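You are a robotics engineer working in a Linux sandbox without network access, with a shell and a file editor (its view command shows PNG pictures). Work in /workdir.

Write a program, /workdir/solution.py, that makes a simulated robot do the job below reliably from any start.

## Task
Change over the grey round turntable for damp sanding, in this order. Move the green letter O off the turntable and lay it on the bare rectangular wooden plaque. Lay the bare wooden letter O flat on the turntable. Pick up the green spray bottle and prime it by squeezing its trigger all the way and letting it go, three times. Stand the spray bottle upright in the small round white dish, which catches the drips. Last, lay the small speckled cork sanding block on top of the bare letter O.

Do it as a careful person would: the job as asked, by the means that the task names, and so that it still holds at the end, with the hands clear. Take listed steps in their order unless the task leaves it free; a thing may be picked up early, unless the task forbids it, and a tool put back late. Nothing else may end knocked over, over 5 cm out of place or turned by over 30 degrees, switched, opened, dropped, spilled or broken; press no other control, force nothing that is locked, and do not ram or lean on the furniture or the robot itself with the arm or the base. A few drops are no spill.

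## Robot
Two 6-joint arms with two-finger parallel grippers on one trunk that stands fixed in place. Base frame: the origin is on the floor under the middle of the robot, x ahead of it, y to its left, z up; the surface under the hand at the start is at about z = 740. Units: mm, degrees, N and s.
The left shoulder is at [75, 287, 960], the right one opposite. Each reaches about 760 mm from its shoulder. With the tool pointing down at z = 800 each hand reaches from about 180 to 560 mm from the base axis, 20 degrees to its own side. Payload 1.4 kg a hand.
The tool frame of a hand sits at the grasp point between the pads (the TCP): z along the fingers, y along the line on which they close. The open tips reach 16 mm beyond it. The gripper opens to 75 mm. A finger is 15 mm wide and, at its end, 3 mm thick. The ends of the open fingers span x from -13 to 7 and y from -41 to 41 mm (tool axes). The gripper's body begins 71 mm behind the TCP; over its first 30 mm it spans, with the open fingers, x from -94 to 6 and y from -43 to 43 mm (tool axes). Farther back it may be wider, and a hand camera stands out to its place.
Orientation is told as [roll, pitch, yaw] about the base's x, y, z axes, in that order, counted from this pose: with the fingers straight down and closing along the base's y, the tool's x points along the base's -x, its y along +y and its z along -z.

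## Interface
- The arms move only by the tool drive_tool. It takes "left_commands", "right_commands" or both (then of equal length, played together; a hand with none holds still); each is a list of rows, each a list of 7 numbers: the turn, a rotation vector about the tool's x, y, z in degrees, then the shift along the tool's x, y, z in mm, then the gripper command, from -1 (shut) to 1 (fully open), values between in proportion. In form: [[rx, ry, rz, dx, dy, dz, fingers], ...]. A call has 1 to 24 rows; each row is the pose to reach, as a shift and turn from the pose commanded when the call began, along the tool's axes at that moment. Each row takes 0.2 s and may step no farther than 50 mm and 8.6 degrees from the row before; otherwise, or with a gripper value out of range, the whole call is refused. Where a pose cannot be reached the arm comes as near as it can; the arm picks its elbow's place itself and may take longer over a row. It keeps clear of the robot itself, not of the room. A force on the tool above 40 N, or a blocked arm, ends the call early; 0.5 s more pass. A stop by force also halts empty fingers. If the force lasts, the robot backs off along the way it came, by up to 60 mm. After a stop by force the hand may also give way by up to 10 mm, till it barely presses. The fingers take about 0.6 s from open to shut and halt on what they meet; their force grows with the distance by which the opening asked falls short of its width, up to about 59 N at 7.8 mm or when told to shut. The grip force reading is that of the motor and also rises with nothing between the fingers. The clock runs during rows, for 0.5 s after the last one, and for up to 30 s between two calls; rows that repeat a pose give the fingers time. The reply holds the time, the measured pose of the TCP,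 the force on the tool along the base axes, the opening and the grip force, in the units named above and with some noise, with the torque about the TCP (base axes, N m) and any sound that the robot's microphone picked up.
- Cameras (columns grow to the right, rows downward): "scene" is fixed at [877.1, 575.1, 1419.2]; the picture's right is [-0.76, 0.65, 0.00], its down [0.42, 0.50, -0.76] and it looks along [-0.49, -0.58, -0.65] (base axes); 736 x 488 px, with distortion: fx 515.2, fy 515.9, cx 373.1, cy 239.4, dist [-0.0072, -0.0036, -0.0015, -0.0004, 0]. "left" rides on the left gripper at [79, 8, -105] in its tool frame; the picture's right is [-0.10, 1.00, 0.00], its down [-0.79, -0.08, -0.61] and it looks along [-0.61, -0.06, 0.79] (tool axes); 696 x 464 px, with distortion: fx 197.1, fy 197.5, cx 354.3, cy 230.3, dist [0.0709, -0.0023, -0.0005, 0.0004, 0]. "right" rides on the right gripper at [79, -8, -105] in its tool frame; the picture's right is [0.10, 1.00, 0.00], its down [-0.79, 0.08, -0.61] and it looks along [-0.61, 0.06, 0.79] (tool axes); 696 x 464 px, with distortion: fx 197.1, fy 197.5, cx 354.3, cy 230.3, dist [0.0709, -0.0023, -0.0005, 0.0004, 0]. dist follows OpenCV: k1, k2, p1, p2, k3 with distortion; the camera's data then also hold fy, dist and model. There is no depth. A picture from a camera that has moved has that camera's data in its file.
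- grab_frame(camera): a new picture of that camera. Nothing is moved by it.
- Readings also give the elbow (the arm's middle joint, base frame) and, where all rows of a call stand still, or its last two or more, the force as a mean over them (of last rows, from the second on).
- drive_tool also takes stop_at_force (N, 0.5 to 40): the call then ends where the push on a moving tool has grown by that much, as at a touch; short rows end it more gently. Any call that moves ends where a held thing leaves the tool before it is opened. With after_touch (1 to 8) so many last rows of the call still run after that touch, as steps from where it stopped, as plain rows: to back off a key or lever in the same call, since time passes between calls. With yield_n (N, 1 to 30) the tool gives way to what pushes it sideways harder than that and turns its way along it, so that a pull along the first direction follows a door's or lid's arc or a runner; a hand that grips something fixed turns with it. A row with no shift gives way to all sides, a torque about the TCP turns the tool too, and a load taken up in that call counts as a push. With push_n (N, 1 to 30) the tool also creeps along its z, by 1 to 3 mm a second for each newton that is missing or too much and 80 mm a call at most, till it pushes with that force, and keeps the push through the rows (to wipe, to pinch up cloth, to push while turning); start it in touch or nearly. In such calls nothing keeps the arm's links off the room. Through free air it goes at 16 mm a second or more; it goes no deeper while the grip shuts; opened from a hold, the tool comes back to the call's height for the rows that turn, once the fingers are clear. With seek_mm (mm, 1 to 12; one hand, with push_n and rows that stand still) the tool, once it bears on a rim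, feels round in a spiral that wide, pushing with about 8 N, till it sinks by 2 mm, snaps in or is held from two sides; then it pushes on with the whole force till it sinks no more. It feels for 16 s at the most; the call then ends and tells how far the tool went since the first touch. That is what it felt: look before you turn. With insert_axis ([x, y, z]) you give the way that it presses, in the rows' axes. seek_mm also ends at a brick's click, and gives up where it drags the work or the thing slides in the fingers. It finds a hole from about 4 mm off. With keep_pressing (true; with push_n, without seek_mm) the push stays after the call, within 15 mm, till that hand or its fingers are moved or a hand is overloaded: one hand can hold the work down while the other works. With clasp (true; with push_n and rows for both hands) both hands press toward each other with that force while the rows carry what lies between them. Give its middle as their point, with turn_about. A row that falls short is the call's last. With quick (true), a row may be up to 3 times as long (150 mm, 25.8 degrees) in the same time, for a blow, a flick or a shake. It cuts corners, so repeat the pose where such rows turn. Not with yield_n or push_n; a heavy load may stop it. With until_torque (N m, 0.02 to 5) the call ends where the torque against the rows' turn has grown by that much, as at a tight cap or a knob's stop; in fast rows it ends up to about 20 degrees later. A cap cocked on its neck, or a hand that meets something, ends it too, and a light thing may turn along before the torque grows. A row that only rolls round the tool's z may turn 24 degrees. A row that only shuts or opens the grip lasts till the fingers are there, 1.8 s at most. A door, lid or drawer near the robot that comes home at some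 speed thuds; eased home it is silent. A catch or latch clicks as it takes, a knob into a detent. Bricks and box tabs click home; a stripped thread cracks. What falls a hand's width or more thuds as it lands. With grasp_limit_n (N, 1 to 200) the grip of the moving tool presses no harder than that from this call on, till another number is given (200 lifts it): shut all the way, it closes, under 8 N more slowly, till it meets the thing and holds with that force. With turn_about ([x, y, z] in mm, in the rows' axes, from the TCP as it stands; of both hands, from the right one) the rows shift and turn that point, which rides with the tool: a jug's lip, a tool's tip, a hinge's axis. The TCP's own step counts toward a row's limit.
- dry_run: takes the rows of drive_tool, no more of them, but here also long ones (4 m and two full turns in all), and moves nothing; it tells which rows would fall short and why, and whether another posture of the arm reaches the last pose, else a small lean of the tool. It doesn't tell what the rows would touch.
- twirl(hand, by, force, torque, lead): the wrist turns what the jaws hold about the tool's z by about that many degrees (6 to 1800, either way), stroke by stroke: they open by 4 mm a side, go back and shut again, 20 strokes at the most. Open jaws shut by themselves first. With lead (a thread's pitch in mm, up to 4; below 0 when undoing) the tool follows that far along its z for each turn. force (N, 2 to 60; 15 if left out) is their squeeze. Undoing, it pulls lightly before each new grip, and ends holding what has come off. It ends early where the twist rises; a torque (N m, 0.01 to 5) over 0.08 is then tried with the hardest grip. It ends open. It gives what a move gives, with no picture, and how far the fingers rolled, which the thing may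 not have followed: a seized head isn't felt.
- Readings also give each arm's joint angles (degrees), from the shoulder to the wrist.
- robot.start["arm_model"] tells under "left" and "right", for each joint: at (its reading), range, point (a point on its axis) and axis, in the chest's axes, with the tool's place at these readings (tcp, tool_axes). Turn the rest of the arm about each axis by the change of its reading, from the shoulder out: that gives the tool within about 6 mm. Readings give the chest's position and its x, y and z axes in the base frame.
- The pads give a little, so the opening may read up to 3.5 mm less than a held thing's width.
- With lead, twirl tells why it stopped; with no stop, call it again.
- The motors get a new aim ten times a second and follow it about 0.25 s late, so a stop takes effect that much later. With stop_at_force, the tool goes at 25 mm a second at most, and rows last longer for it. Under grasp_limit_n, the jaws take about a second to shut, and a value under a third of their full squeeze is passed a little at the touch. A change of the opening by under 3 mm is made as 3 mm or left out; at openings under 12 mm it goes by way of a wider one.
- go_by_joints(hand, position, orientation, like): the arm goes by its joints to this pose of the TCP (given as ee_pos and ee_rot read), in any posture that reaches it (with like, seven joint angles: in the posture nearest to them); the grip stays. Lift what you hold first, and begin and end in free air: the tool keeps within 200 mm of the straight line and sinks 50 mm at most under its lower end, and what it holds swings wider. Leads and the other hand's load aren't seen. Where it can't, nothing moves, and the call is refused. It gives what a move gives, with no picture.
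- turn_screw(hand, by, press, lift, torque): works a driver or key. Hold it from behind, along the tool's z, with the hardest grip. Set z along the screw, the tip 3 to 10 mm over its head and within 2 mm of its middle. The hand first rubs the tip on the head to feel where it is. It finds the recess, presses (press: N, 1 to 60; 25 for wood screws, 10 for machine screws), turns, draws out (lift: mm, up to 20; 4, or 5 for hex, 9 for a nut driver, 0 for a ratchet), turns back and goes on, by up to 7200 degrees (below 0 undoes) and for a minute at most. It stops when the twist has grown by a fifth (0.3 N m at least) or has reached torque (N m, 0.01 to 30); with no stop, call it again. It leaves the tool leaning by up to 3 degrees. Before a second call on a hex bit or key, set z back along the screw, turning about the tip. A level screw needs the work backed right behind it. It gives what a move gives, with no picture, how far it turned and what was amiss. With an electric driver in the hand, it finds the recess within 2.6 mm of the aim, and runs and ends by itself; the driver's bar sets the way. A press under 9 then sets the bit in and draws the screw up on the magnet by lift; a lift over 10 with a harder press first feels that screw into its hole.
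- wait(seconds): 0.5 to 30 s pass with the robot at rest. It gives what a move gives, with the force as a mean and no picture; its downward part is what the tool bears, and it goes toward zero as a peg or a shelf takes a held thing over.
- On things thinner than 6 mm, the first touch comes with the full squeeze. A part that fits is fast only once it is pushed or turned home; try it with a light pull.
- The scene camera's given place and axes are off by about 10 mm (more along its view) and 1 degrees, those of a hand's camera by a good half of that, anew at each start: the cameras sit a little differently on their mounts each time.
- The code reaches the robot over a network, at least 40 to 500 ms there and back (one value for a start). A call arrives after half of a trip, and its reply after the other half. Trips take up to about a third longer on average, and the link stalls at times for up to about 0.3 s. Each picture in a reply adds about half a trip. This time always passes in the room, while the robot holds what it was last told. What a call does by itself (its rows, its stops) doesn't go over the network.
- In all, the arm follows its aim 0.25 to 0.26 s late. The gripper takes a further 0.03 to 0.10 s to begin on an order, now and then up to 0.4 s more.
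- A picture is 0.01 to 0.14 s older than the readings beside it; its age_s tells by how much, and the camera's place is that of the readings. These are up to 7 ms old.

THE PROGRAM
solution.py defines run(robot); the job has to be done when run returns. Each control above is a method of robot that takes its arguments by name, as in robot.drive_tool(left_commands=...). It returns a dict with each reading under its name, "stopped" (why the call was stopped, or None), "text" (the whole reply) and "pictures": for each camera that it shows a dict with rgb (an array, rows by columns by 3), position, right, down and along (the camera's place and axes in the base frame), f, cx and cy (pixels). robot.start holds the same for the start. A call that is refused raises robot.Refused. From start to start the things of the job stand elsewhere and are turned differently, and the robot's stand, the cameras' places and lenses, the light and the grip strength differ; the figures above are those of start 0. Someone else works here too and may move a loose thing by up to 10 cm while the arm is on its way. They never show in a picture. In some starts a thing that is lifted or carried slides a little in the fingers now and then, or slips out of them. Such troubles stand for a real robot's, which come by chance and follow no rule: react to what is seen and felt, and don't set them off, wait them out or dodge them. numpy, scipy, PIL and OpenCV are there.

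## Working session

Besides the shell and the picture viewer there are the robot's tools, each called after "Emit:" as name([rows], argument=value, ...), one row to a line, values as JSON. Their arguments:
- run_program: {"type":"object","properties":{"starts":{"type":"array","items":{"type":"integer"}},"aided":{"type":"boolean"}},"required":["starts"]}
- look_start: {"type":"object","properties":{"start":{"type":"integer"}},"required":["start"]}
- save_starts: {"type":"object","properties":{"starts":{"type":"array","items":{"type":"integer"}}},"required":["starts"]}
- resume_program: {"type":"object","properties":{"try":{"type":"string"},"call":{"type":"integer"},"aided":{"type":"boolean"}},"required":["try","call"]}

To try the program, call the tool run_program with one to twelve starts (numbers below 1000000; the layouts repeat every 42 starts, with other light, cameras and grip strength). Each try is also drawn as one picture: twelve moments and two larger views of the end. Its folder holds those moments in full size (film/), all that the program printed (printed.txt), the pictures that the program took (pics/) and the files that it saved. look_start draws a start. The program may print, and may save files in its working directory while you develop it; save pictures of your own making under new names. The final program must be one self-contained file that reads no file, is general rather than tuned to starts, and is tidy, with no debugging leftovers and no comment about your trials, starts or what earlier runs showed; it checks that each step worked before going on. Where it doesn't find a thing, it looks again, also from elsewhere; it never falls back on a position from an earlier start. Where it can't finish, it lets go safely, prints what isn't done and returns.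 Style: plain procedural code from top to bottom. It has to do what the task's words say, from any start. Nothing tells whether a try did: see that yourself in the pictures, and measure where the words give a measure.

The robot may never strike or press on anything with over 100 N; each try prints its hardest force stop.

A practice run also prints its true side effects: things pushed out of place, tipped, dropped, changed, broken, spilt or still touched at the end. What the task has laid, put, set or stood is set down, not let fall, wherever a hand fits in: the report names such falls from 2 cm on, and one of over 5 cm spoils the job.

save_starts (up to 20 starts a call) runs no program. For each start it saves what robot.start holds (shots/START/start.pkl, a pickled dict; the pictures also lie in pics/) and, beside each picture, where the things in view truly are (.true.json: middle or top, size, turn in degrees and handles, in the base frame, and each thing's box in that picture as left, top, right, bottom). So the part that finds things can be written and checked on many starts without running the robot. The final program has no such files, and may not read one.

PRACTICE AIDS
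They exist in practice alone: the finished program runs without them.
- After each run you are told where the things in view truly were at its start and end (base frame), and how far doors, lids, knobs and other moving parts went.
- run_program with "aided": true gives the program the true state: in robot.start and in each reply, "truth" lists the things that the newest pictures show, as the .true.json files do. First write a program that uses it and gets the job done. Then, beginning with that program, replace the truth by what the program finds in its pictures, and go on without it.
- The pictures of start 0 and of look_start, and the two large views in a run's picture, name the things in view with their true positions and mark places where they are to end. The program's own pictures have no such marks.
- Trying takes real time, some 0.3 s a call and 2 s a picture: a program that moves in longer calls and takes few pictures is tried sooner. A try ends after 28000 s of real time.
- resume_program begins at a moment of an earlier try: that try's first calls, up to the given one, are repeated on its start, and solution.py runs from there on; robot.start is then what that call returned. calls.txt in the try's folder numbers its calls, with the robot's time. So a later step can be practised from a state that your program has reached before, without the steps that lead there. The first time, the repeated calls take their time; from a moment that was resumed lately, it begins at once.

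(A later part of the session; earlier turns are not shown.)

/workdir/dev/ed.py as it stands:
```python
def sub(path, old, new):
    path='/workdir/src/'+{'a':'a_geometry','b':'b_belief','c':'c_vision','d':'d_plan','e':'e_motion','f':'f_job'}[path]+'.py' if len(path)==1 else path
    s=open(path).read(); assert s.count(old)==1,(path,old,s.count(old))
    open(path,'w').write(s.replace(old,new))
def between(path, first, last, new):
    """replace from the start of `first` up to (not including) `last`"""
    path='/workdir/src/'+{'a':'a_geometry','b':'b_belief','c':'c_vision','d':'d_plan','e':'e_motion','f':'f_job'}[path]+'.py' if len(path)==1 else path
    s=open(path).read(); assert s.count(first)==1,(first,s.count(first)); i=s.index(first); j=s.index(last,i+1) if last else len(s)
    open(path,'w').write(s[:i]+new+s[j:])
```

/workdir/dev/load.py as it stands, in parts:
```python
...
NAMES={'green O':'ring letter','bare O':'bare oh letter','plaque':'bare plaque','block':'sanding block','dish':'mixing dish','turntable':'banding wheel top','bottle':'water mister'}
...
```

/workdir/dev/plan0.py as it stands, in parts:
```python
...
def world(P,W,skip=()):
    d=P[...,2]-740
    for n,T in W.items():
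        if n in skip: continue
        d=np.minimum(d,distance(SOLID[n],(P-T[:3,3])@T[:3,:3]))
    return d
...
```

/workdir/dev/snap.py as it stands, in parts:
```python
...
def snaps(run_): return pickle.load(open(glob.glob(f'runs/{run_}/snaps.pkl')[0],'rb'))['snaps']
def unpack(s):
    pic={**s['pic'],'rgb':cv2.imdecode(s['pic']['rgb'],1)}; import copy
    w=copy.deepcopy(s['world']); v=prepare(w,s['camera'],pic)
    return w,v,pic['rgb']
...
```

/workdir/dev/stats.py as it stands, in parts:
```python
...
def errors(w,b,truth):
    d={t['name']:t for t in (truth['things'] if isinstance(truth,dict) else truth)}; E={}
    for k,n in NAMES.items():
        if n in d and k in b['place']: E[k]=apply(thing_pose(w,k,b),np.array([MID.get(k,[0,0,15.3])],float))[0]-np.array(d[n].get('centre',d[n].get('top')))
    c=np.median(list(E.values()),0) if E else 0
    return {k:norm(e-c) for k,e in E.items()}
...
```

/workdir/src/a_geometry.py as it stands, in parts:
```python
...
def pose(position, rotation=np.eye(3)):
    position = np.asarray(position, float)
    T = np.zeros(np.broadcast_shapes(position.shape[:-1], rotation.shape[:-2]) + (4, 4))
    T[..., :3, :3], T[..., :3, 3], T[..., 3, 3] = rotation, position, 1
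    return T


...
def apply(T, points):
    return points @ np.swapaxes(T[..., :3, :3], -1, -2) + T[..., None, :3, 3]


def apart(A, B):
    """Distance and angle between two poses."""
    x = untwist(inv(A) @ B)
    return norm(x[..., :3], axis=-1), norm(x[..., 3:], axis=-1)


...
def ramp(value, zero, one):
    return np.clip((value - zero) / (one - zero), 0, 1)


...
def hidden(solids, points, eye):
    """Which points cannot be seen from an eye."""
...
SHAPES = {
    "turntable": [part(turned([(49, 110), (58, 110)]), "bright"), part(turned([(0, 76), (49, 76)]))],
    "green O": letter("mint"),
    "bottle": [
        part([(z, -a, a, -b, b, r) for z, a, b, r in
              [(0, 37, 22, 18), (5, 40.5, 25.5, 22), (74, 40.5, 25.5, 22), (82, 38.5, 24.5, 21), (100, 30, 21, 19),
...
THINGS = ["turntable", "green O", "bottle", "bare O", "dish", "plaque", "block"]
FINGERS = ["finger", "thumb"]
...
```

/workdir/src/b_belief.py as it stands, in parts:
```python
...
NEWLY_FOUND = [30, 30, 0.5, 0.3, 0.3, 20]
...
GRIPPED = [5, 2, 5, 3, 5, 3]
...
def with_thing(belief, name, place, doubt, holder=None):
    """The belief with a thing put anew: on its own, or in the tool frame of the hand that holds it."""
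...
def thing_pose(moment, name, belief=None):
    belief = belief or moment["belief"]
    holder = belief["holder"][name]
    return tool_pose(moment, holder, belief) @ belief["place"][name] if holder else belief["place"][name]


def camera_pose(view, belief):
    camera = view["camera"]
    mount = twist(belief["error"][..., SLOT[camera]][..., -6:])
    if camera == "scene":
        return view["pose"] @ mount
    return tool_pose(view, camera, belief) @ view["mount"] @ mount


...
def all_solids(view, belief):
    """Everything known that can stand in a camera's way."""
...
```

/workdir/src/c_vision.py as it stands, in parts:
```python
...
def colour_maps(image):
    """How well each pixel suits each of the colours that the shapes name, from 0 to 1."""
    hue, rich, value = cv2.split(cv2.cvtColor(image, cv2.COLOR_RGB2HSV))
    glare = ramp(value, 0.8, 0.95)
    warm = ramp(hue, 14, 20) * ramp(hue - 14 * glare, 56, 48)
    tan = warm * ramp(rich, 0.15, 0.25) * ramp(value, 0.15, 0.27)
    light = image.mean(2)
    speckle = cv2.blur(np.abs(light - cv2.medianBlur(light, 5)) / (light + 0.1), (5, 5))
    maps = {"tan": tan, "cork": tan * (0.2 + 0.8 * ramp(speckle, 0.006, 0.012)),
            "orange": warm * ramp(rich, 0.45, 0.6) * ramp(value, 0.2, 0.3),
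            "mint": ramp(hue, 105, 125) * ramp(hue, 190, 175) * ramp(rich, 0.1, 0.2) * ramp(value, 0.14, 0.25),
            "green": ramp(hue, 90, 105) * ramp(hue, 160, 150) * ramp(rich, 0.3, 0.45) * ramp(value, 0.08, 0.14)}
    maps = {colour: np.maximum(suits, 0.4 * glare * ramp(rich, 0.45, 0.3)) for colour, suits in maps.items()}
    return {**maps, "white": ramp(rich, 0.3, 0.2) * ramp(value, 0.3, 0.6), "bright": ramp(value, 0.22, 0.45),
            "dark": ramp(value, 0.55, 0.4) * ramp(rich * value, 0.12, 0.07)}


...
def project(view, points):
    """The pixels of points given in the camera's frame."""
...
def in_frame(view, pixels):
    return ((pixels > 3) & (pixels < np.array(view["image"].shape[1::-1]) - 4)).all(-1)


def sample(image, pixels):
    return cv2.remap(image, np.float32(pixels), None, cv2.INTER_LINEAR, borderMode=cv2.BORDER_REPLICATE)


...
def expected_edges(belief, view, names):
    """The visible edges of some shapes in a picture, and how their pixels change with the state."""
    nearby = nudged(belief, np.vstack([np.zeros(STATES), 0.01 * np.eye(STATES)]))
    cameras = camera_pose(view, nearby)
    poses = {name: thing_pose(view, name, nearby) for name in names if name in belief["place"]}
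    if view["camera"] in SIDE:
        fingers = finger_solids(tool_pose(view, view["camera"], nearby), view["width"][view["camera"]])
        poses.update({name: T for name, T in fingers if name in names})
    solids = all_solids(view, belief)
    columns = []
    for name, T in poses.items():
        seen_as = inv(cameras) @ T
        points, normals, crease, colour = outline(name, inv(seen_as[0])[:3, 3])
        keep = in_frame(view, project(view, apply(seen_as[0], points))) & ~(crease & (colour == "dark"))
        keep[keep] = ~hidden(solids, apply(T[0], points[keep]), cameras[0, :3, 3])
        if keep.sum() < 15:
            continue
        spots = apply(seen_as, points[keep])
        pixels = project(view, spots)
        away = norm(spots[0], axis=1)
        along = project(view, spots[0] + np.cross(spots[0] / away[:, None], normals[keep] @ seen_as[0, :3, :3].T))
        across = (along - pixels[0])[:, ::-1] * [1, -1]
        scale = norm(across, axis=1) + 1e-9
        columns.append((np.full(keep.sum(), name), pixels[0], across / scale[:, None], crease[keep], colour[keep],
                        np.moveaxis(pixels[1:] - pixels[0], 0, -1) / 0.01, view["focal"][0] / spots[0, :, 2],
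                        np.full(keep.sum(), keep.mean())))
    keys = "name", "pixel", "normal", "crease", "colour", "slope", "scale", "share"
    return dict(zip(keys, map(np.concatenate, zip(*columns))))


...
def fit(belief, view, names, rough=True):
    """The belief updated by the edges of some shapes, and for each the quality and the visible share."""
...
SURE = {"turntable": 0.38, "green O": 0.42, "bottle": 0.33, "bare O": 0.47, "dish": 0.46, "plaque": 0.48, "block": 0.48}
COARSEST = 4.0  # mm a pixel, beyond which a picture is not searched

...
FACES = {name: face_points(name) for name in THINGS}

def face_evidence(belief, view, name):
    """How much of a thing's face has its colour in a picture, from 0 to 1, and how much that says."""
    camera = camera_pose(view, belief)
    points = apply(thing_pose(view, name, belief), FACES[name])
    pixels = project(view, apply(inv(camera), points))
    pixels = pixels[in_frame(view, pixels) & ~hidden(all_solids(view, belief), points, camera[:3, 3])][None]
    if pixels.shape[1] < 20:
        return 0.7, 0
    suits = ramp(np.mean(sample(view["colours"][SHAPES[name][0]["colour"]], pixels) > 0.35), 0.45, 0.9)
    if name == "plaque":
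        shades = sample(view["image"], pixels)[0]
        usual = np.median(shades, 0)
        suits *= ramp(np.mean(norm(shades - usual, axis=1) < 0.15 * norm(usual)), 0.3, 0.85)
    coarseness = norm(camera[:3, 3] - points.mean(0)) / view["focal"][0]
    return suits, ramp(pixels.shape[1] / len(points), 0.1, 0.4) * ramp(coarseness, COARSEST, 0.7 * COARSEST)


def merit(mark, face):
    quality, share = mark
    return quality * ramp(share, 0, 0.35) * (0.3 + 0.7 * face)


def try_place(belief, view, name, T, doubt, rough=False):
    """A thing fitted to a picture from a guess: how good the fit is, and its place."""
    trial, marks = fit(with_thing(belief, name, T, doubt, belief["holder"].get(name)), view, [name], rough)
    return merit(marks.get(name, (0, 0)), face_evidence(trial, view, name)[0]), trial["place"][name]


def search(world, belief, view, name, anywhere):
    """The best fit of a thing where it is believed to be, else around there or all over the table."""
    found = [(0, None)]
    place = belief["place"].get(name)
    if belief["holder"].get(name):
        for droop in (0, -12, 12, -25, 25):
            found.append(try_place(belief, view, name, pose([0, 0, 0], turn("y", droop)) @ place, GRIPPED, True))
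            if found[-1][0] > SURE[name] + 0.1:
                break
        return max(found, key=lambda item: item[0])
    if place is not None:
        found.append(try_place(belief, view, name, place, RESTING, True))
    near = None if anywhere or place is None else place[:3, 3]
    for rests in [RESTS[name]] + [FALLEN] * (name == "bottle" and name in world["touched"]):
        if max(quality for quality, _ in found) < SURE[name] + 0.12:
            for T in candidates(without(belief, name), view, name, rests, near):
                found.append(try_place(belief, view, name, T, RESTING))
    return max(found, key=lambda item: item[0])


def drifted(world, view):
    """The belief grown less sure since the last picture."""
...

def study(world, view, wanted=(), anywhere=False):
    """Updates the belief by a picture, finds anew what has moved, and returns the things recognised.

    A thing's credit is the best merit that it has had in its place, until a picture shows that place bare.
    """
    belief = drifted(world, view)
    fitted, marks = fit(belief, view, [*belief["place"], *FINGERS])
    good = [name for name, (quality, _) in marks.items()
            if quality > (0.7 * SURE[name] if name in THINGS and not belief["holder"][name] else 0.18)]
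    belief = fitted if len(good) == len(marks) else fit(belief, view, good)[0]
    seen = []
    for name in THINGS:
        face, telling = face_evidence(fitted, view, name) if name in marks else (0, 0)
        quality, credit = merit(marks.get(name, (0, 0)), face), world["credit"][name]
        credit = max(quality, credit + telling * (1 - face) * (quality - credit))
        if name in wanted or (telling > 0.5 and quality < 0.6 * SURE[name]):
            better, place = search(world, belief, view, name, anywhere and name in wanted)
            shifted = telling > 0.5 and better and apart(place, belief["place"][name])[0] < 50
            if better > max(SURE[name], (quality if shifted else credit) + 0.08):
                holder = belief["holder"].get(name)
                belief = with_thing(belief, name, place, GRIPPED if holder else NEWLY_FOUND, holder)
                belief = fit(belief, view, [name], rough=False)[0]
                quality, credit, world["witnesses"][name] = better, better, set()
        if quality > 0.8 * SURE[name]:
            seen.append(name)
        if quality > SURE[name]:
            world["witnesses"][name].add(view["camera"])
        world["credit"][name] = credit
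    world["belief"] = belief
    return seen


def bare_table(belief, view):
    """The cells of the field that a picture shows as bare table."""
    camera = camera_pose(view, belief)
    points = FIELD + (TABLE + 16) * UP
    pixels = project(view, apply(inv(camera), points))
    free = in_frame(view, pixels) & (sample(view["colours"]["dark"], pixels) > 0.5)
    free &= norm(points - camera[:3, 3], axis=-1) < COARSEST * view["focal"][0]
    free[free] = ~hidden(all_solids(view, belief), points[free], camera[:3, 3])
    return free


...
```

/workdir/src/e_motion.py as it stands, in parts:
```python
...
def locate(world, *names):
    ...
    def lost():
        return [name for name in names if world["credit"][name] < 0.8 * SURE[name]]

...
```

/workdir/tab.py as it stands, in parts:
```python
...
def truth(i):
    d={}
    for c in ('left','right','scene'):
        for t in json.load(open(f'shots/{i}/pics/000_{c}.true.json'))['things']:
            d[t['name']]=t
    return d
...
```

```bash
cd /workdir; ls; ls dev; cat dev/ed.py dev/lg.sh dev/snap.py dev/lag.py dev/stats.py dev/load.py dev/mk.sh; ls runs 2>/dev/null | tail -20
```

```text
dev
pics
runs
shots
solution.py
src
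src_v1
start0
tab.py
cam0.py
ed.py
errdata.pkl
explore1.py
explore2.py
explore3.py
explore4.py
fitlog.py
kin0.py
lag.py
lg.sh
load.py
mk.sh
mont.py
mounts.pkl
plan0.py
scenecams.pkl
snap.py
stats.py
t1.py
t2.py
t3.py
t4.py
t5.py
t6.py
t7.py
t8.py
top.py
vis0.py
wrap.py
def sub(path, old, new):
    path='/workdir/src/'+{'a':'a_geometry','b':'b_belief','c':'c_vision','d':'d_plan','e':'e_motion','f':'f_job'}[path]+'.py' if len(path)==1 else path
    s=open(path).read(); assert s.count(old)==1,(path,old,s.count(old))
    open(path,'w').write(s.replace(old,new))
def between(path, first, last, new):
    """replace from the start of `first` up to (not including) `last`"""
    path='/workdir/src/'+{'a':'a_geometry','b':'b_belief','c':'c_vision','d':'d_plan','e':'e_motion','f':'f_job'}[path]+'.py' if len(path)==1 else path
    s=open(path).read(); assert s.count(first)==1,(first,s.count(first)); i=s.index(first); j=s.index(last,i+1) if last else len(s)
    open(path,'w').write(s[:i]+new+s[j:])
#!/bin/sh
# usage: lg.sh run from to [all]
f=$(ls /workdir/runs/$1/log.txt)
awk -v a=${2:-0} -v b=${3:-9999} '$1>=a && $1<=b' $f | { if [ -n "$4" ]; then grep -v '< route'; else grep -v -e '< route' -e '< lift' -e '< glide' -e '< locate' -e '< get_clear' | awk '$3!="drive" || /stopped|sound/'; fi; } | sed -e 's/  */ /g' -e "s/'//g" -e 's/ [0-9]\.[0-9]s$//' -e 's/\[ /[/g' | cut -c1-${W:-170}
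import sys; sys.path.insert(0,'dev')
from load import *
def snaps(run_): return pickle.load(open(glob.glob(f'runs/{run_}/snaps.pkl')[0],'rb'))['snaps']
def unpack(s):
    pic={**s['pic'],'rgb':cv2.imdecode(s['pic']['rgb'],1)}; import copy
    w=copy.deepcopy(s['world']); v=prepare(w,s['camera'],pic)
    return w,v,pic['rgb']
if __name__=='__main__':
    S=snaps(sys.argv[1]); ims=[]; ks=[int(k) for k in sys.argv[2:]]
    for k in ks:
        w,v,rgb=unpack(S[k]); ims.append(draw(w,S[k]['after'],v,rgb,THINGS+['finger','thumb']))
    montage(ims,2 if len(ims)<5 else 3,size=(900,600) if len(ims)<5 else (660,440),labels=ks)
import sys; sys.path.insert(0,'dev')
from load import *
for run_ in sys.argv[2:]:
  S=pickle.load(open(f'runs/{run_}/snaps.pkl','rb'))['snaps']; last=None; print(run_); n=0
  for k,s in enumerate(S):
    w=s['world']; h=w['belief']['holder'].get(sys.argv[1])
    if not h: continue
    q=w['angles'][h]; lag=backward(h,w['aim'][h])[0]-q
    if last is not None and np.abs(q-last).max()<0.3: continue
    last=q; n+=1
    if n<7: print(k,h[0],q.round(),'lag',lag,'torque',sag(w,h,q)/SOFTNESS)
import sys; sys.path.insert(0,'dev')
from snap import *
MID={'bottle':[-8.7,0,112.5],'turntable':[0,0,58],'dish':[0,0,14],'plaque':[0,0,9]}
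def errors(w,b,truth):
    d={t['name']:t for t in (truth['things'] if isinstance(truth,dict) else truth)}; E={}
    for k,n in NAMES.items():
        if n in d and k in b['place']: E[k]=apply(thing_pose(w,k,b),np.array([MID.get(k,[0,0,15.3])],float))[0]-np.array(d[n].get('centre',d[n].get('top')))
    c=np.median(list(E.values()),0) if E else 0
    return {k:norm(e-c) for k,e in E.items()}
def job(r):
    out=[]; last={}
    for k,s in enumerate(snaps(r)):
        w,v,rgb=unpack(s); b=s['after']; key=s['camera']; sig=np.r_[v['angles']['left'],v['angles']['right']].round(-1).tobytes()
        if (key,sig) in last or not s['truth']: continue
        last[key,sig]=1
        E=errors(w,b,s['truth']); f,m=fit(b,v,THINGS+FINGERS,False)
        for n in THINGS:
            if n in m and E.get(n,99)<6:
                face,tell=face_evidence(f,v,n); h=b['holder'][n]
                cov=any(o!=n and o in b['place'] and norm(thing_pose(w,o,b)[:2,3]-thing_pose(w,n,b)[:2,3])<60 and thing_pose(w,o,b)[2,3]>thing_pose(w,n,b)[2,3] for o in THINGS)
                ctx='own' if h==key else 'held' if h else 'covered' if cov else 'onO' if n=='block' and thing_pose(w,n,b)[2,3]>800 else 'free'
                out.append((n,ctx,key=='scene',r,k,*m[n],face,tell,merit(m[n],face)))
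    return out
if __name__=='__main__':
    from multiprocessing import Pool
    runs=[os.path.basename(p) for a in sys.argv[1:] for p in sorted(glob.glob(f'runs/{a}'))]
    R=sum(Pool(2).map(job,runs),[]); pickle.dump(R,open('/tmp/R.pkl','wb'))
    for n in THINGS:
        for ctx in ('free','covered','onO','held','own'):
            for sc in (True,False):
                L=[r for r in R if r[:3]==(n,ctx,sc) and (r[8]>0.5 or ctx=='own')]
                if L:
                    a=np.array([r[5:] for r in L])*100; p=lambda x:'/'.join('%.0f'%y for y in np.percentile(x,[0,10,50])); wv=min(L,key=lambda r:r[9])
                    print(n,ctx,'scene' if sc else 'hand',len(L),'edge',p(a[:,0]),'face',p(a[:,2]),'merit',p(a[:,4]),'worst',wv[3][4:],wv[4])
import sys,pickle,time,glob,os; sys.path.insert(0,'dev'); sys.path.insert(0,'.')
exec(compile(''.join(open(f).read() for f in sorted(glob.glob('/workdir/src/[a-f]_*.py'))),'all','exec'))
from tab import truth, ids
from mont import montage
np.set_printoptions(precision=1,suppress=True,linewidth=200)
NAMES={'green O':'ring letter','bare O':'bare oh letter','plaque':'bare plaque','block':'sanding block','dish':'mixing dish','turntable':'banding wheel top','bottle':'water mister'}
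def true_poses(things):
    d={t['name']:t for t in things}; out={}
    for k,n in NAMES.items():
        if n not in d: continue
        t=d[n]; c=t.get('centre',t.get('top'))
        out[k]=pose([c[0],c[1],t['foot_top_z'][0] if 'foot_top_z' in t else 740],turn('z',t['yaw']))
    if 'bottle' in out: out['bottle']=out['bottle']@pose([8.7,0,0])
    return out
def rpose(r,hand): return pose(r[hand+'_ee_pos'],turn('xyz',r[hand+'_ee_rot'])@DOWN)
def mkworld(s):
    import types
    return first_world(types.SimpleNamespace(start=s))
def perr(name,T,U):
    d=T[:3,3]-U[:3,3]; a=untwist(inv(U)@T)[5]; p={'bottle':360}.get(name,180)
    return norm(d), 0 if name in('dish','turntable') else (a+p/2)%p-p/2
def draw(w,b,v,rgb,names,zoom=2):
    im=cv2.resize(rgb,None,fx=zoom,fy=zoom,interpolation=cv2.INTER_CUBIC)
    e=expected_edges(b,v,names)
    if e:
      for p,c in zip(e['pixel'],e['crease']): cv2.circle(im,tuple(int(x) for x in np.round(((p+.5)*zoom-.5)*16)),14,(0,0,255) if c else (255,0,0),-1,cv2.LINE_AA,4)
    return im
#!/bin/sh
cd /workdir; if [ "$1" = final ]; then cat src/[a-f]_*.py > solution.py; else cat src/[a-f]_*.py dev/wrap.py > solution.py; fi; python -c "import solution" && wc -l solution.py
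004_start0
005_start0
006_start0
006_start1
006_start11
006_start8
007_start0
007_start11
008_start0
009_start0
009_start1
010_start0
010_start1
010_start33
011_start0
011_start1
011_start2
011_start3
011_start5
011_start6
```

```bash
cd /workdir; export OMP_NUM_THREADS=1; W=200 dev/lg.sh 011_start5 0 9999 | tail -42; echo; W=200 dev/lg.sh 011_start6 0 9999 | grep -n -e '!!' -e plan -e set_down -e JUMP
```

```text
346 808.1 < travel [right] [522.7 -118.8 1019.5] h1 t31 miss [-0.5 -1.3 -0.2]
347 808.1 look#102 right blo | tur gre blo | JUMP [blo] (-4,2,-0) blo(115,17,-88)
347 808.1 < plan [block] cost inf None False spot False
348 808.1 look#103 scene bar blo? | tur gre bot bar | (-4,2,-0) blo(115,17,-88)
350 818.3 < travel [right] [530.3 -254.7 1020.5] h5 t38 miss [0.7 0. -2. ]
351 818.3 look#104 right blo? | tur gre bar | (-4,2,-0) blo(115,17,-88)
353 823.1 < travel [right] [555.7 -166.3 1021.7] h4 t31 miss [-1.1 -0.8 1.4]
354 823.1 look#105 right blo? | tur gre | (-4,2,-0) blo(114,17,-88)
357 832.7 < travel [right] [233.6 -506.8 1050. ] h-50 t20 miss [-1.3 2.5 0. ]
358 832.7 look#106 scene blo? | tur gre bot bar | (-4,2,-0) blo(114,17,-88)
361 842.5 < travel [right] [469.1 -159.6 1024.4] h7 t22 miss [1. 2.2 -0.5]
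362 842.5 look#107 right blo | tur gre blo | JUMP [blo] (-4,2,-0) blo(121,37,-88)
362 842.5 < plan [block] cost inf None False spot False
363 842.5 look#108 scene bar blo? | tur gre bot bar | (-4,2,-1) blo(121,37,-88)
365 852.5 < travel [right] [535. -249.2 1024.2] h15 t36 miss [0.1 -0.3 -2.8]
366 852.5 look#109 right blo? | tur gre bar | (-4,2,-1) blo(121,37,-88)
368 857.4 < travel [right] [469. -157.1 1022.9] h7 t27 miss [0.3 1. 1. ]
369 857.4 look#110 right blo | tur gre blo | (-4,2,-1) blo(124,37,-88)
369 857.4 < plan [block] cost inf None False spot False
370 857.4 look#111 scene bar blo? | tur gre bot bar | (-4,2,-1) blo(124,37,-88)
372 867.6 < travel [right] [550.5 -215.8 1017.1] h45 t40 miss [-0.1 0.1 1.8]
373 867.6 look#112 right blo? | tur gre | (-4,2,-1) blo(124,37,-88)
375 876.5 < travel [right] [535.4 -199.6 1019.2] h-32 t33 miss [0.6 -0.2 0.5]
376 876.5 look#113 right blo? | tur gre | (-4,2,-1) blo(124,37,-88)
379 885.4 < travel [right] [233.6 -506.8 1050. ] h-50 t20 miss [-2.4 2. -1.8]
380 885.4 look#114 scene blo? | tur gre bot bar | (-4,2,-1) blo(124,37,-88)
383 896.0 < travel [right] [422. -70.5 1020. ] h-1 t33 miss [0.2 0.1 3.2]
384 896.0 look#115 right blo | tur gre blo | JUMP [blo] (-4,1,-1) blo(150,-37,-88)
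384 896.0 < plan [block] cost inf None False spot False
385 896.0 look#116 scene bar blo? | tur gre bot bar | (-4,2,-1) blo(150,-37,-88)
387 908.0 < travel [right] [535.7 -250.4 1029.6] h-6 t32 miss [1.3 0.3 0.8]
388 908.0 look#117 right blo? | tur gre bar | (-4,2,-1) blo(150,-37,-88)
390 913.0 < travel [right] [544.7 -218.7 1031.9] h35 t34 miss [0.1 -1.3 0.8]
391 913.0 look#118 right blo? | tur gre bar | (-4,2,-1) blo(149,-37,-88)
394 923.8 < travel [right] [233.6 -506.8 1050. ] h-50 t20 miss [-0.6 0.7 -1.4]
395 923.8 look#119 scene blo? | tur gre bot bar | (-4,2,-1) blo(150,-37,-88)
397 931.8 < travel [right] [496.4 -303.1 1015.6] h28 t35 miss [-0.1 -0.7 -1.8]
398 931.8 look#120 right blo? | tur gre bar | (-4,2,-1) blo(149,-37,-88)
400 938.5 < travel [right] [476.3 -224.4 1039. ] h-20 t26 miss [-0. -1.3 1.3]
401 938.5 look#121 right blo | tur gre blo | JUMP [blo] (-4,2,-0) blo(114,41,-88)
401 938.5 < plan [block] cost inf None False spot False
403 948.1 < travel [right] [233.6 -506.8 1050. ] h-50 t20 miss [-2.2 3. -2.6]

6: 8 29.0 look#1 left tur gre? bot bar dis pla blo? | tur bot bar dis pla | JUMP [tur, gre, bot, bar, dis, blo] (-8,-1,0)
26: 23 64.1 < plan [green O] cost 3.4 left [683.8 -22.9 826.3] h-26 t60 spot False
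39: 46 111.8 < set_down [left, green O, plaque] True
42: 48 111.8 < plan [bare O] cost 4.3 right [451.6 -268.9 763.9] h-67 t52 spot False
53: 65 147.7 < set_down [right, bare O, turntable] False
61: 77 170.7 < set_down [right, bare O] True
63: 78 170.7 < plan [bare O] cost 5.1 right [545.9 -178.8 764.3] h90 t52 spot False
77:101 216.5 < set_down [right, bare O, turntable] True
80:103 216.5 < plan [bottle] cost 0.9 left [333. 65.4 953.9] h-93 t45 spot False
97:139 294.2 !! squeeze_trigger RuntimeError(the right arm stopped: stopped in row 2 (right hand): the held thing left the tool; the commanded pose is now the measured one)
115:175 369.9 < set_down [left, bottle, dish] True
118:177 369.9 < plan [block] cost 3.1 right [470.8 -39.4 762.6] h26 t52 spot False
132:202 427.6 < set_down [right, block, bare O] True
155:240 524.6 !! locate RuntimeError(lost sight of the plaque)
166:257 565.0 look#84 left pla | tur gre bot dis pla blo | JUMP [pla] (-1,-0,0) pla(21,167,-0)
167:257 565.0 < plan [green O] cost 3.1 left [633.9 166.1 789.2] h5 t42 spot False
176:272 594.5 look#89 scene pla | tur gre bot bar pla blo | JUMP [pla] (-2,-0,1) gre(1,1,0 t0/0)
183:283 617.0 < set_down [left, green O, plaque] True
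```

```bash
cd /workdir; export OMP_NUM_THREADS=1; W=220 dev/lg.sh 011_start5 290 347 all | head -90
```

```text
290 684.4 drive l 2 [691. 242.2 891.4] w 57.9 f 0.1 [-1.7 0.4 0.3] 
291 686.8 drive l 8 [669.6 244.7 908.5] w 57.9 f 0.0 [-2.6 1. -3. ] 
291 686.8 < glide [left] miss [-22. 2.7 -41.8] 8.3deg
292 686.8 look#82 left bot? | gre pla | (-4,2,-0)
292 686.8 < set_down [left, bottle, dish] True
293 686.8 look#83 scene dis? bot | tur gre bot bar blo | (-4,2,-0)
295 696.5 drive l 14 [483.7 222.8 1017.4] w 57.9 f 0.1 [-6.9 1.4 -4.1] 
295 696.5 < travel [left] [478.4 224. 1015.4] h-11 t27 miss [0.7 1. 0.2]
296 697.8 drive l 2 [483.5 222.2 1017.2] w 74.8 f 0.1 [-5. 1.2 -3. ] 
297 697.8 look#84 left dis? | tur gre bar | (-4,1,-0)
299 704.8 drive l 10 [525.4 142.3 1018.3] w 74.8 f 0.0 [-2.1 1.8 -0.6] 
299 704.8 < travel [left] [520.3 146.3 1015.7] h24 t30 miss [0. -0.5 1.2]
300 704.8 look#85 left dis? | tur gre bot | (-4,1,-0)
302 712.2 drive l 24 [293. 496.4 1052.4] w 74.8 f 0.1 [1.1 -0.4 -0.4] 
303 713.7 drive l 4 [238.3 508.1 1047.9] w 74.8 f 0.0 [-0.6 1.1 -0.4] 
303 713.7 < travel [left] [233.6 506.8 1050. ] h50 t20 miss [1.6 1. -1. ]
304 713.7 look#86 scene dis? | tur gre bot bar blo | (-4,1,-0)
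306 721.1 drive l 19 [513.7 329.6 1018.4] w 74.8 f 0.1 [-7.3 -0.4 -3.7] 
306 721.1 < travel [left] [507.8 330.8 1015.1] h-6 t31 miss [2.5 0.9 1.5]
307 721.1 look#87 left dis | tur gre bot bar dis | (-4,1,-0)
307 721.1 < locate [dish, bottle]
308 721.1 look#88 scene bar blo | tur gre bot bar blo | (-4,2,-0)
308 721.1 < locate [bare O, block]
308 721.1 < plan [block] cost 0.0 right [337.9 -52. 765.3] h-37 t36 spot False
310 729.3 drive l 19 [237.2 506.3 1047.4] w 74.8 f 0.1 [2.4 2.5 2.6] 
310 729.3 < travel [left] [233.6 506.8 1050. ] h50 t20 miss [1.1 -1.2 -1.6]
312 735.7 drive r 24 [401.8 -174.9 887.8] w 74.8 f 0.1 [1.4 0.4 1.7] 
313 738.0 drive r 8 [341. -41.6 828.5] w 74.8 f 0.0 [1.1 3.5 1.7] 
313 738.0 < travel [right] [337.9 -52. 825.3] h-37 t36 miss [-0.4 -1.2 -2. ]
314 738.0 look#89 right blo | tur gre bar blo | (-4,1,-0)
315 740.6 drive r 3 [341.8 -39.6 804.6] w 74.8 f 0.1 [0.1 0.1 2.1] 
315 740.6 < glide [right] miss [-0.3 1. -1.2] 0.2deg
316 740.6 look#90 right blo | bar blo | (-4,1,-0)
316 740.6 < home_in [right] miss [-0.3 1. -1.1] 0.3deg
317 745.1 drive r 9 [340.5 -42.5 770.1] w 74.8 f 0.0 [0.1 0.5 2.1] 
317 745.1 < glide [right] miss [-1.8 -2.3 -0.9] 0.3deg
318 746.4 drive r 2 [340.4 -42.6 769.3] w 61.2 f 50.6 [0.6 1.3 1.7] 
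319 748.9 drive r 9 [341.5 -42.9 820.1] w 61.2 f 49.9 [1.9 1.8 -2.8] 
319 748.9 < lift [right]
320 748.9 look#91 right blo | tur bar blo | (-4,1,-0) blo(3,-4,1 t0/1)
320 748.9 < pick [right, block]
322 757.2 drive r 24 [559.6 -125.8 919.3] w 61.2 f 50.2 [-8.8 -2.2 -1. ] 
323 758.8 drive r 4 [600.2 -160.3 924.7] w 61.2 f 49.9 [-0.3 1.6 -0.7] 
323 758.8 < travel [right] [592.5 -165.3 912.2] h30 t36 miss [0.4 -0.4 3.5]
324 758.8 look#92 right blo bar | tur gre bar blo | (-4,2,-0) blo(4,2,-2 t1/1)
325 758.8 look#93 scene bar | tur gre bot bar blo | (-4,2,-0) blo(2,0,-1 t1/1)
325 758.8 < locate [bare O]
326 765.6 drive r 5 [600.5 -158.5 887.4] w 61.2 f 49.9 [4.4 1. 1.9] 
326 765.6 < glide [right] miss [-2.3 0.8 -4.4] 0.5deg
327 765.6 look#94 right blo bar | tur gre bar blo | (-4,2,-0) blo(3,2,-0 t1/0)
327 765.6 < home_in [right] miss [-0.6 0.6 -4.4] 0.2deg
328 771.0 drive r 7 [601.3 -160.2 860.7] w 61.2 f 50.5 [-0.3 1.1 0.8] 
328 771.0 < glide [right] miss [-0.2 -1.4 -0.7] 0.2deg
329 772.8 drive r 5 [602.8 -159. 857.6] w 61.2 f 50.0 [0.1 0.2 4.6] 
329 772.8 < glide [right] miss [1.4 -0.2 9.1] 0.5deg
330 774.2 drive r 2 [601.8 -159.5 852.4] w 75.0 f 0.2 [-1.7 -0.7 2.8] 
331 776.5 drive r 8 [602. -159.6 908.2] w 75.0 f 0.1 [-0.9 0.5 -2.7] 
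331 776.5 < glide [right] miss [0.6 -0. -4.2] 0.3deg
332 776.5 look#95 right blo? | tur gre bar | (-5,2,-0)
332 776.5 < set_down [right, block, bare O] True 10.1s
333 776.5 look#96 scene bar blo? | tur gre bot bar | (-4,2,-0)
335 785.2 drive r 9 [494.4 -174.3 1026.3] w 75.0 f 0.1 [0.6 -0.9 -1.3] 
335 785.2 < travel [right] [485.8 -179. 1022. ] h33 t28 miss [0.8 0.4 -1.2]
336 785.2 look#97 right blo | tur gre bar blo | JUMP [blo] (-4,2,-0) blo(116,66,-88)
336 785.2 < locate [bare O, block]
336 785.2 < get_clear []
337 785.2 look#98 scene bar blo? | tur gre bot bar | (-4,2,-0) blo(116,65,-88)
339 792.9 drive r 8 [552.3 -157.8 1021.5] w 75.0 f 0.1 [-7.8 -2.3 -4.4] 
339 792.9 < travel [right] [544. -162.2 1015.3] h50 t32 miss [0.5 -0.6 1.4]
340 792.9 look#99 right blo? | tur gre bot | (-4,2,-0) blo(116,65,-88)
342 797.8 drive r 8 [458.1 -164.3 1021.9] w 75.0 f 0.1 [4.5 0.6 2.3] 
342 797.8 < travel [right] [449.9 -169.3 1018.7] h40 t26 miss [0.2 1.4 -0.9]
343 797.8 look#100 right blo | tur gre bar blo | (-4,2,-0) blo(126,66,-88)
343 797.8 < locate [bare O, block]
343 797.8 < plan [block] cost inf None False spot False
343 797.8 < get_clear []
344 797.8 look#101 scene bar blo? | tur gre bot bar | (-4,2,-0) blo(126,66,-88)
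346 808.1 drive r 10 [527.4 -115. 1025.3] w 75.0 f 0.1 [-11.3 -6.6 -6.8] 
346 808.1 < travel [right] [522.7 -118.8 1019.5] h1 t31 miss [-0.5 -1.3 -0.2]
347 808.1 look#102 right blo | tur gre blo | JUMP [blo] (-4,2,-0) blo(115,17,-88)
347 808.1 < locate [bare O, block]
347 808.1 < plan [block] cost inf None False spot False
347 808.1 < get_clear []
```

```bash
cd /workdir; export OMP_NUM_THREADS=1; python dev/snap.py 011_start5 95 96 97 100
```

```text
(no output)
```

View /tmp/a.png

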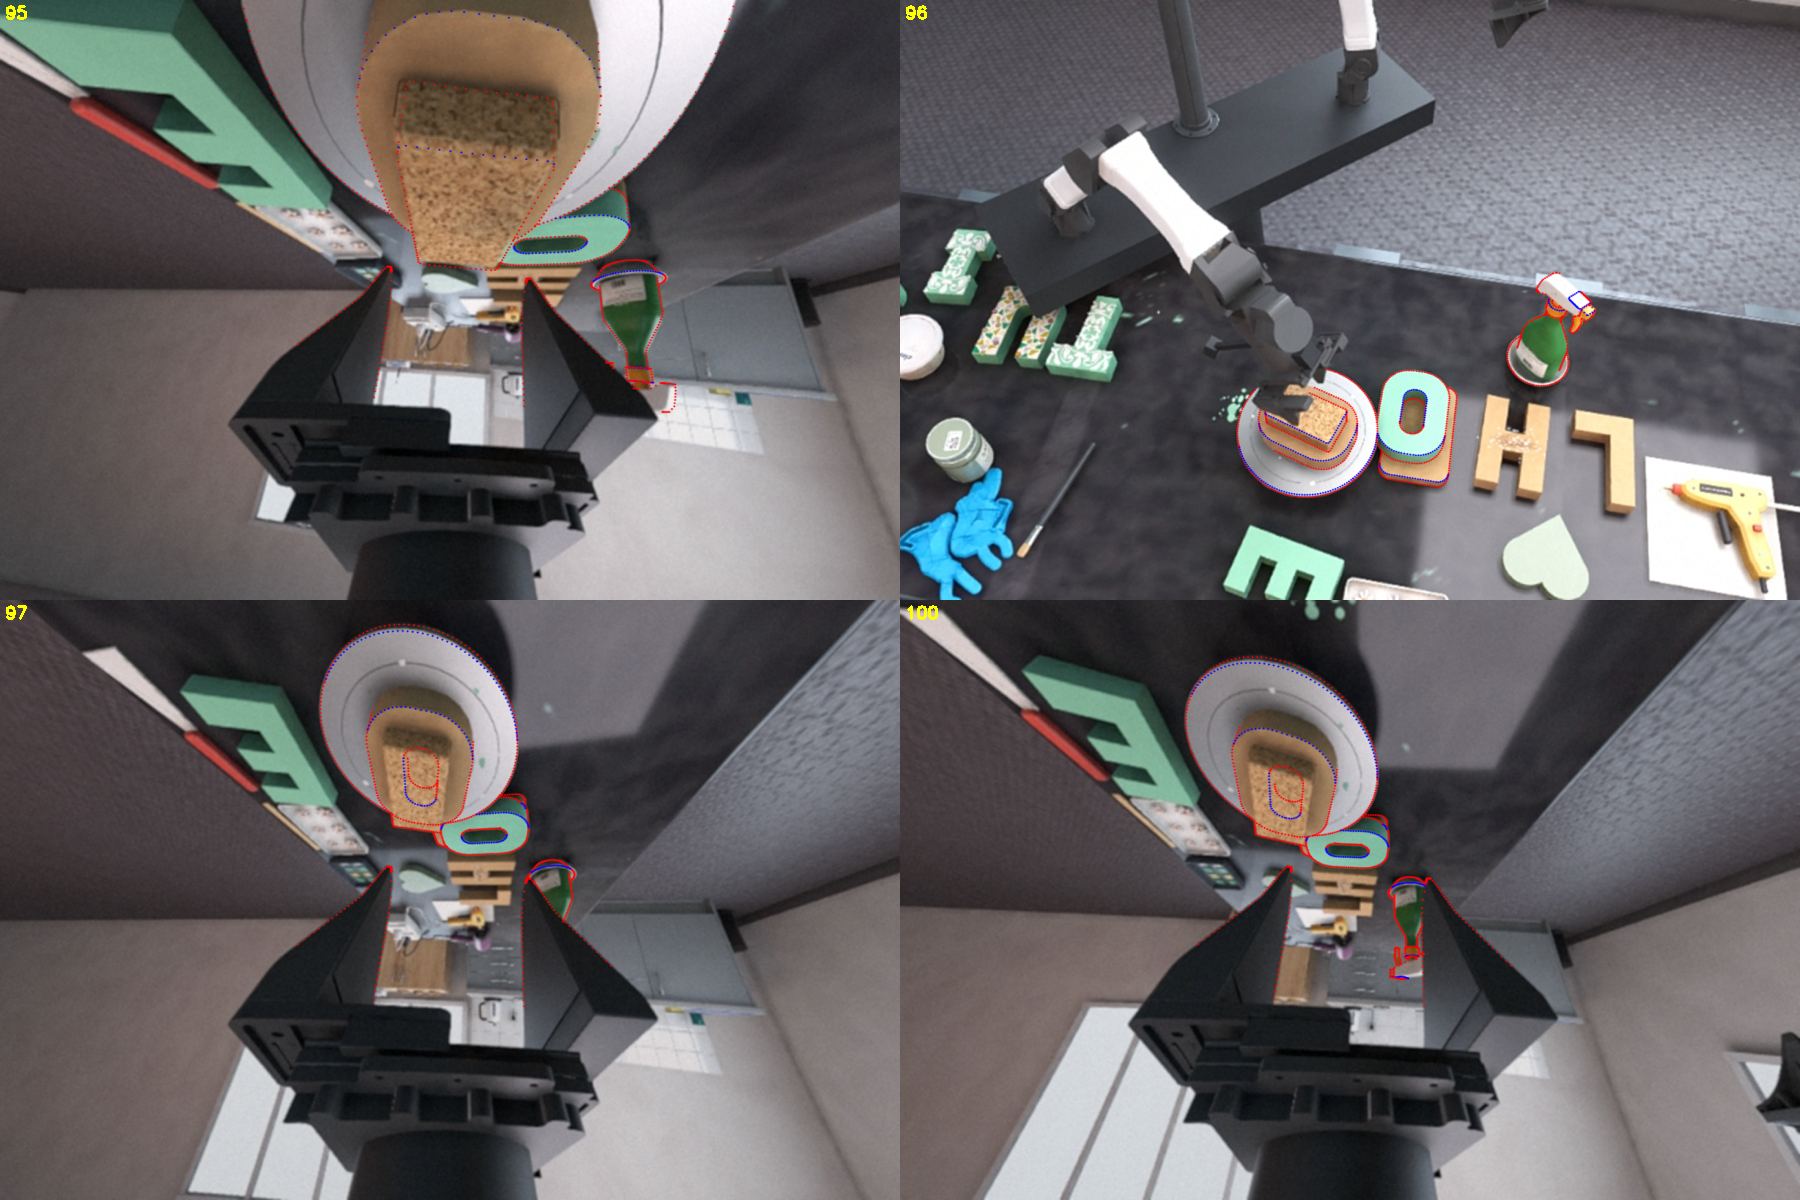

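```bash
cd /workdir; export OMP_NUM_THREADS=1; cat > dev/t9.py <<'E'
import sys; sys.path.insert(0,'dev')
from stats import *
def job(r):
    out=[]; last={}
    for k,s in enumerate(snaps(r)):
        w,v,rgb=unpack(s); b=s['after']; key=s['camera']; sig=np.r_[v['angles']['left'],v['angles']['right']].round(-1).tobytes()
        if (key,sig) in last or not s['truth']: continue
        last[key,sig]=1
        E=errors(w,b,s['truth']); cam=camera_pose(v,b); hsv=cv2.cvtColor(v['image'],cv2.COLOR_RGB2HSV)
        for n in ('bottle','green O'):
            if E.get(n,99)<6:
                P=apply(thing_pose(v,n,b),FACES[n]); px=project(v,apply(inv(cam),P))
                px=px[in_frame(v,px)&~hidden(all_solids(v,b),P,cam[:3,3])][None]
                if px.shape[1]>0.25*len(P):
                    h=sample(hsv,px)[0]; out.append((n,key=='scene',r,k,b['holder'][n]==key,face_evidence(b,v,n)[0],*np.median(h,0)))
    return out
if __name__=='__main__':
    from multiprocessing import Pool
    runs=[os.path.basename(p) for p in sorted(glob.glob('runs/011_*'))]
    R=sum(Pool(2).map(job,runs),[])
    for n in ('bottle','green O'):
        L=sorted([r for r in R if r[0]==n],key=lambda r:r[5]); print(n,len(L),sum(r[5]<0.5 for r in L))
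        for r in L[:14]: print('  ',r[1],r[2][4:],r[3],r[4],'face %.2f h %.0f s %.2f v %.2f'%r[5:])
E
time python dev/t9.py
```

```text
bottle 241 68
   False start0 64 False face 0.00 h 140 s 0.33 v 0.32
   False start2 17 False face 0.00 h 134 s 0.22 v 0.50
   False start2 20 False face 0.00 h 132 s 0.28 v 0.33
   False start2 52 False face 0.00 h 113 s 0.30 v 0.35
   False start2 70 False face 0.00 h 121 s 0.31 v 0.42
   False start2 83 False face 0.00 h 122 s 0.28 v 0.39
   False start2 90 False face 0.00 h 127 s 0.30 v 0.41
   False start3 37 False face 0.00 h 130 s 0.24 v 0.62
   False start3 38 False face 0.00 h 129 s 0.20 v 0.68
   False start5 17 False face 0.00 h 141 s 0.24 v 0.45
   False start5 18 False face 0.00 h 143 s 0.23 v 0.40
   False start5 19 False face 0.00 h 142 s 0.24 v 0.41
   False start5 20 False face 0.00 h 147 s 0.23 v 0.48
   False start5 23 False face 0.00 h 135 s 0.32 v 0.40
green O 310 9
   False start5 18 False face 0.00 h 160 s 0.02 v 0.87
   False start5 19 True face 0.00 h 154 s 0.02 v 0.81
   False start6 64 False face 0.00 h 165 s 0.17 v 0.69
   False start5 20 True face 0.06 h 164 s 0.08 v 0.75
   False start5 44 False face 0.14 h 185 s 0.02 v 0.93
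   False start0 64 False face 0.14 h 185 s 0.11 v 0.91
   False start6 36 False face 0.21 h 135 s 0.16 v 0.77
   False start5 90 False face 0.35 h 167 s 0.09 v 0.87
   False start1 44 False face 0.45 h 148 s 0.26 v 0.79
   False start1 51 False face 0.56 h 131 s 0.17 v 0.83
   False start1 74 False face 0.58 h 137 s 0.19 v 0.81
   False start6 29 False face 0.61 h 173 s 0.16 v 0.93
   False start6 33 False face 0.68 h 144 s 0.17 v 0.64
   False start1 70 False face 0.71 h 141 s 0.20 v 0.87
real	0m12.353s
user	0m22.803s
sys	0m0.751s
```

```bash
cd /workdir; export OMP_NUM_THREADS=1; cat > /tmp/e1.py <<'E'
import sys; sys.path.insert(0,'dev')
from ed import *
sub('c','''            "green": ramp(hue, 90, 105) * ramp(hue, 160, 150) * ramp(rich, 0.3, 0.45) * ramp(value, 0.08, 0.14)}''',
'''            "green": ramp(hue, 90, 105) * ramp(hue, 160, 150) * ramp(rich, 0.1, 0.4) * ramp(value, 0.08, 0.14)}''')
between('c','def face_evidence','def search','''def face_evidence(belief, view, name):
    """How much of a thing's face has its colour in a picture, from 0 to 1."""
    camera, T = camera_pose(view, belief), thing_pose(view, name, belief)
    points = apply(T, FACES[name])
    pixels = project(view, apply(inv(camera), points))
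    pixels = pixels[in_frame(view, pixels) & ~hidden(all_solids(view, belief), points, camera[:3, 3])][None]
    above = np.array([thing_pose(view, other, belief)[:3, 3] - T[:3, 3] for other in belief["place"]])
    shaded = ((norm(above[:, :2], axis=1) < 70) & (above[:, 2] > 5)).any()
    if pixels.shape[1] < 20 or (shaded and name in ("plaque", "dish")):
        return 0.7
    suits = ramp(np.mean(sample(view["colours"][SHAPES[name][0]["colour"]], pixels) > 0.35), 0.45, 0.9)
    if name == "plaque":
        shades = sample(view["image"], pixels)[0]
        usual = np.median(shades, 0)
        suits *= ramp(np.mean(norm(shades - usual, axis=1) < 0.15 * norm(usual)), 0.3, 0.85)
    return suits


def judge(belief, view, name, marks):
    """How well a picture bears out a thing's place, and how well it shows that place, both from 0 to 1."""
    if name not in marks:
        return 0, 0
    quality, share = marks[name]
    coarseness = norm(camera_pose(view, belief)[:3, 3] - thing_pose(view, name, belief)[:3, 3]) / view["focal"][0]
    return (quality * ramp(share, 0, 0.35) * (0.3 + 0.7 * face_evidence(belief, view, name)),
            ramp(share, 0.15, 0.45) * ramp(coarseness, COARSEST, 0.7 * COARSEST))


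def try_place(belief, view, name, T, doubt, rough=False):
    """A thing fitted to a picture from a guess: how good the fit is, and its place."""
    trial, marks = fit(with_thing(belief, name, T, doubt, belief["holder"].get(name)), view, [name], rough)
    return judge(trial, view, name, marks)[0], trial["place"][name]


''')
between('c','def study','def bare_table','''def study(world, view, wanted=(), anywhere=False):
    """Updates the belief by a picture, finds anew what has moved, and returns the things recognised.

    A thing's credit is the best merit that it has had in its place, until a picture shows it missing there.
    A hand's camera sees too little of a bottle that hangs from that same hand.
    """
    belief = drifted(world, view)
    things = [name for name in THINGS if (name, belief["holder"].get(name)) != ("bottle", view["camera"])]
    fitted, marks = fit(belief, view, things + FINGERS)
    good = [name for name, (quality, _) in marks.items()
            if quality > (LIKELY * SURE[name] if name in THINGS and not belief["holder"][name] else 0.18)]
    belief = fitted if len(good) == len(marks) else fit(belief, view, good)[0]
    seen = []
    for name in things:
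        quality, telling = judge(fitted, view, name, marks)
        credit = max(quality, world["credit"][name] * (1 - telling * ramp(quality / SURE[name], LIKELY, 0.3)))
        if name in wanted or (telling > 0.5 and quality < LIKELY * SURE[name]):
            better, place = search(world, belief, view, name, anywhere and name in wanted)
            holder = belief["holder"].get(name)
            if holder or (telling > 0.5 and better and apart(place, belief["place"][name])[0] < 50):
                rival = quality + (0.15 if holder else 0.08)
            else:
                rival = credit + 0.08 if anywhere or credit < LIKELY * SURE[name] else np.inf
            if better > max(SURE[name], rival):
                belief = with_thing(belief, name, place, GRIPPED if holder else NEWLY_FOUND, holder)
                belief = fit(belief, view, [name], rough=False)[0]
                quality, credit, world["witnesses"][name] = better, better, set()
        if quality > LIKELY * SURE[name]:
            seen.append(name)
        if quality > SURE[name]:
            world["witnesses"][name].add(view["camera"])
        world["credit"][name] = credit
    world["belief"] = belief
    return seen


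''')
sub('c','''COARSEST = 4.0''','''LIKELY = 0.6  # the part of such a merit that bears out a place where a thing is expected
COARSEST = 4.0''')
sub('c','''    poses = {name: thing_pose(view, name, nearby) for name in names if name in belief["place"]}''','''    poses = {name: thing_pose(view, name, nearby) for name in names if name in belief["place"]}''')
sub('e','world["credit"][name] < 0.8 * SURE[name]','world["credit"][name] < LIKELY * SURE[name]')
E
python /tmp/e1.py
cat > dev/stats.py <<'E'
import sys; sys.path.insert(0,'dev')
from snap import *
MID={'bottle':[-8.7,0,112.5],'turntable':[0,0,58],'dish':[0,0,14],'plaque':[0,0,9]}
def errors(w,b,truth):
    d={t['name']:t for t in (truth['things'] if isinstance(truth,dict) else truth)}; E={}
    for k,n in NAMES.items():
        if n in d and k in b['place']: E[k]=apply(thing_pose(w,k,b),np.array([MID.get(k,[0,0,15.3])],float))[0]-np.array(d[n].get('centre',d[n].get('top')))
    c=np.median(list(E.values()),0) if E else 0
    return {k:norm(e-c) for k,e in E.items()}
def job(r):
    out=[]; last={}; rng=np.random.default_rng(0)
    for k,s in enumerate(snaps(r)):
        w,v,rgb=unpack(s); b=s['after']; key=s['camera']; sig=np.r_[v['angles']['left'],v['angles']['right']].round(-1).tobytes()
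        if (key,sig) in last or not s['truth']: continue
        last[key,sig]=1
        E=errors(w,b,s['truth']); f,m=fit(b,v,THINGS+FINGERS,False)
        for n in THINGS:
            if n in m and E.get(n,99)<6:
                q,tell=judge(f,v,n,m); h=b['holder'][n]
                cov=any(o!=n and o in b['place'] and norm(thing_pose(w,o,b)[:2,3]-thing_pose(w,n,b)[:2,3])<60 and thing_pose(w,o,b)[2,3]>thing_pose(w,n,b)[2,3] for o in THINGS)
                ctx='own' if h==key else 'held' if h else 'covered' if cov else 'onO' if n=='block' and thing_pose(w,n,b)[2,3]>800 else 'free'
                out.append((n,ctx,key=='scene',r,k,q/SURE[n],tell))
                if not h and n!='turntable' and rng.random()<0.3:
                    a=rng.uniform(0,6.28); T=pose(rng.uniform(35,100)*np.array([np.cos(a),np.sin(a),0]))@b['place'][n]
                    b2={**b,'place':{**b['place'],n:T}}; f2,m2=fit(b2,v,[n]); q,tell=judge(f2,v,n,m2)
                    out.append((n,'WRONG',key=='scene',r,k,q/SURE[n],tell))
    return out
if __name__=='__main__':
    from multiprocessing import Pool
    runs=[os.path.basename(p) for a in sys.argv[1:] for p in sorted(glob.glob(f'runs/{a}'))]
    R=sum(Pool(2).map(job,runs),[]); pickle.dump(R,open('/tmp/R.pkl','wb'))
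    for n in THINGS:
        line=n
        for ctx in ('free','covered','onO','held','own','WRONG'):
            for sc in (True,False):
                L=[r for r in R if r[:3]==(n,ctx,sc) and r[6]>0.5]
                if L:
                    a=np.array([r[5] for r in L])*100
                    line+=' | %s%s %d: '%(ctx,'S' if sc else 'H',len(L))+'/'.join('%.0f'%y for y in np.percentile(a,[50,90,100] if ctx=='WRONG' else [0,10,50]))
        print(line)
E
time python dev/stats.py '011_*'
```

```text
turntable | freeS 24: 147/161/176 | freeH 96: 19/89/121 | coveredS 51: 125/131/163 | coveredH 98: 13/90/123
green O | freeS 71: 111/134/147 | freeH 199: 4/110/149 | heldS 11: 110/135/155 | ownH 16: 40/65/129 | WRONGS 13: 5/14/21 | WRONGH 54: 6/20/34
bottle | freeS 67: 86/133/155 | freeH 126: 18/48/118 | heldS 9: 98/110/144 | heldH 19: 30/37/73 | ownH 8: 67/95/110 | WRONGS 25: 6/12/16 | WRONGH 31: 4/11/21
bare O | freeS 68: 102/128/155 | freeH 123: 61/86/134 | coveredS 9: 121/127/131 | coveredH 12: 2/103/107 | heldS 4: 119/122/135 | ownH 9: 117/121/125 | WRONGS 21: 5/10/17 | WRONGH 32: 6/19/27
dish | freeS 57: 124/138/191 | freeH 88: 33/64/117 | coveredS 24: 65/81/132 | coveredH 43: 15/36/111 | WRONGS 18: 4/10/17 | WRONGH 36: 4/12/35
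plaque | freeS 17: 137/138/153 | freeH 26: 98/118/134 | coveredS 65: 83/86/114 | coveredH 125: 30/55/93 | WRONGS 20: 5/25/50 | WRONGH 42: 4/12/30
block | freeS 63: 73/128/137 | freeH 108: 36/82/113 | onOS 6: 92/94/97 | onOH 13: 51/83/105 | heldS 2: 87/89/95 | ownH 5: 76/83/97 | WRONGS 17: 5/16/46 | WRONGH 31: 4/14/47
real	0m45.241s
user	1m27.707s
sys	0m0.646s
```

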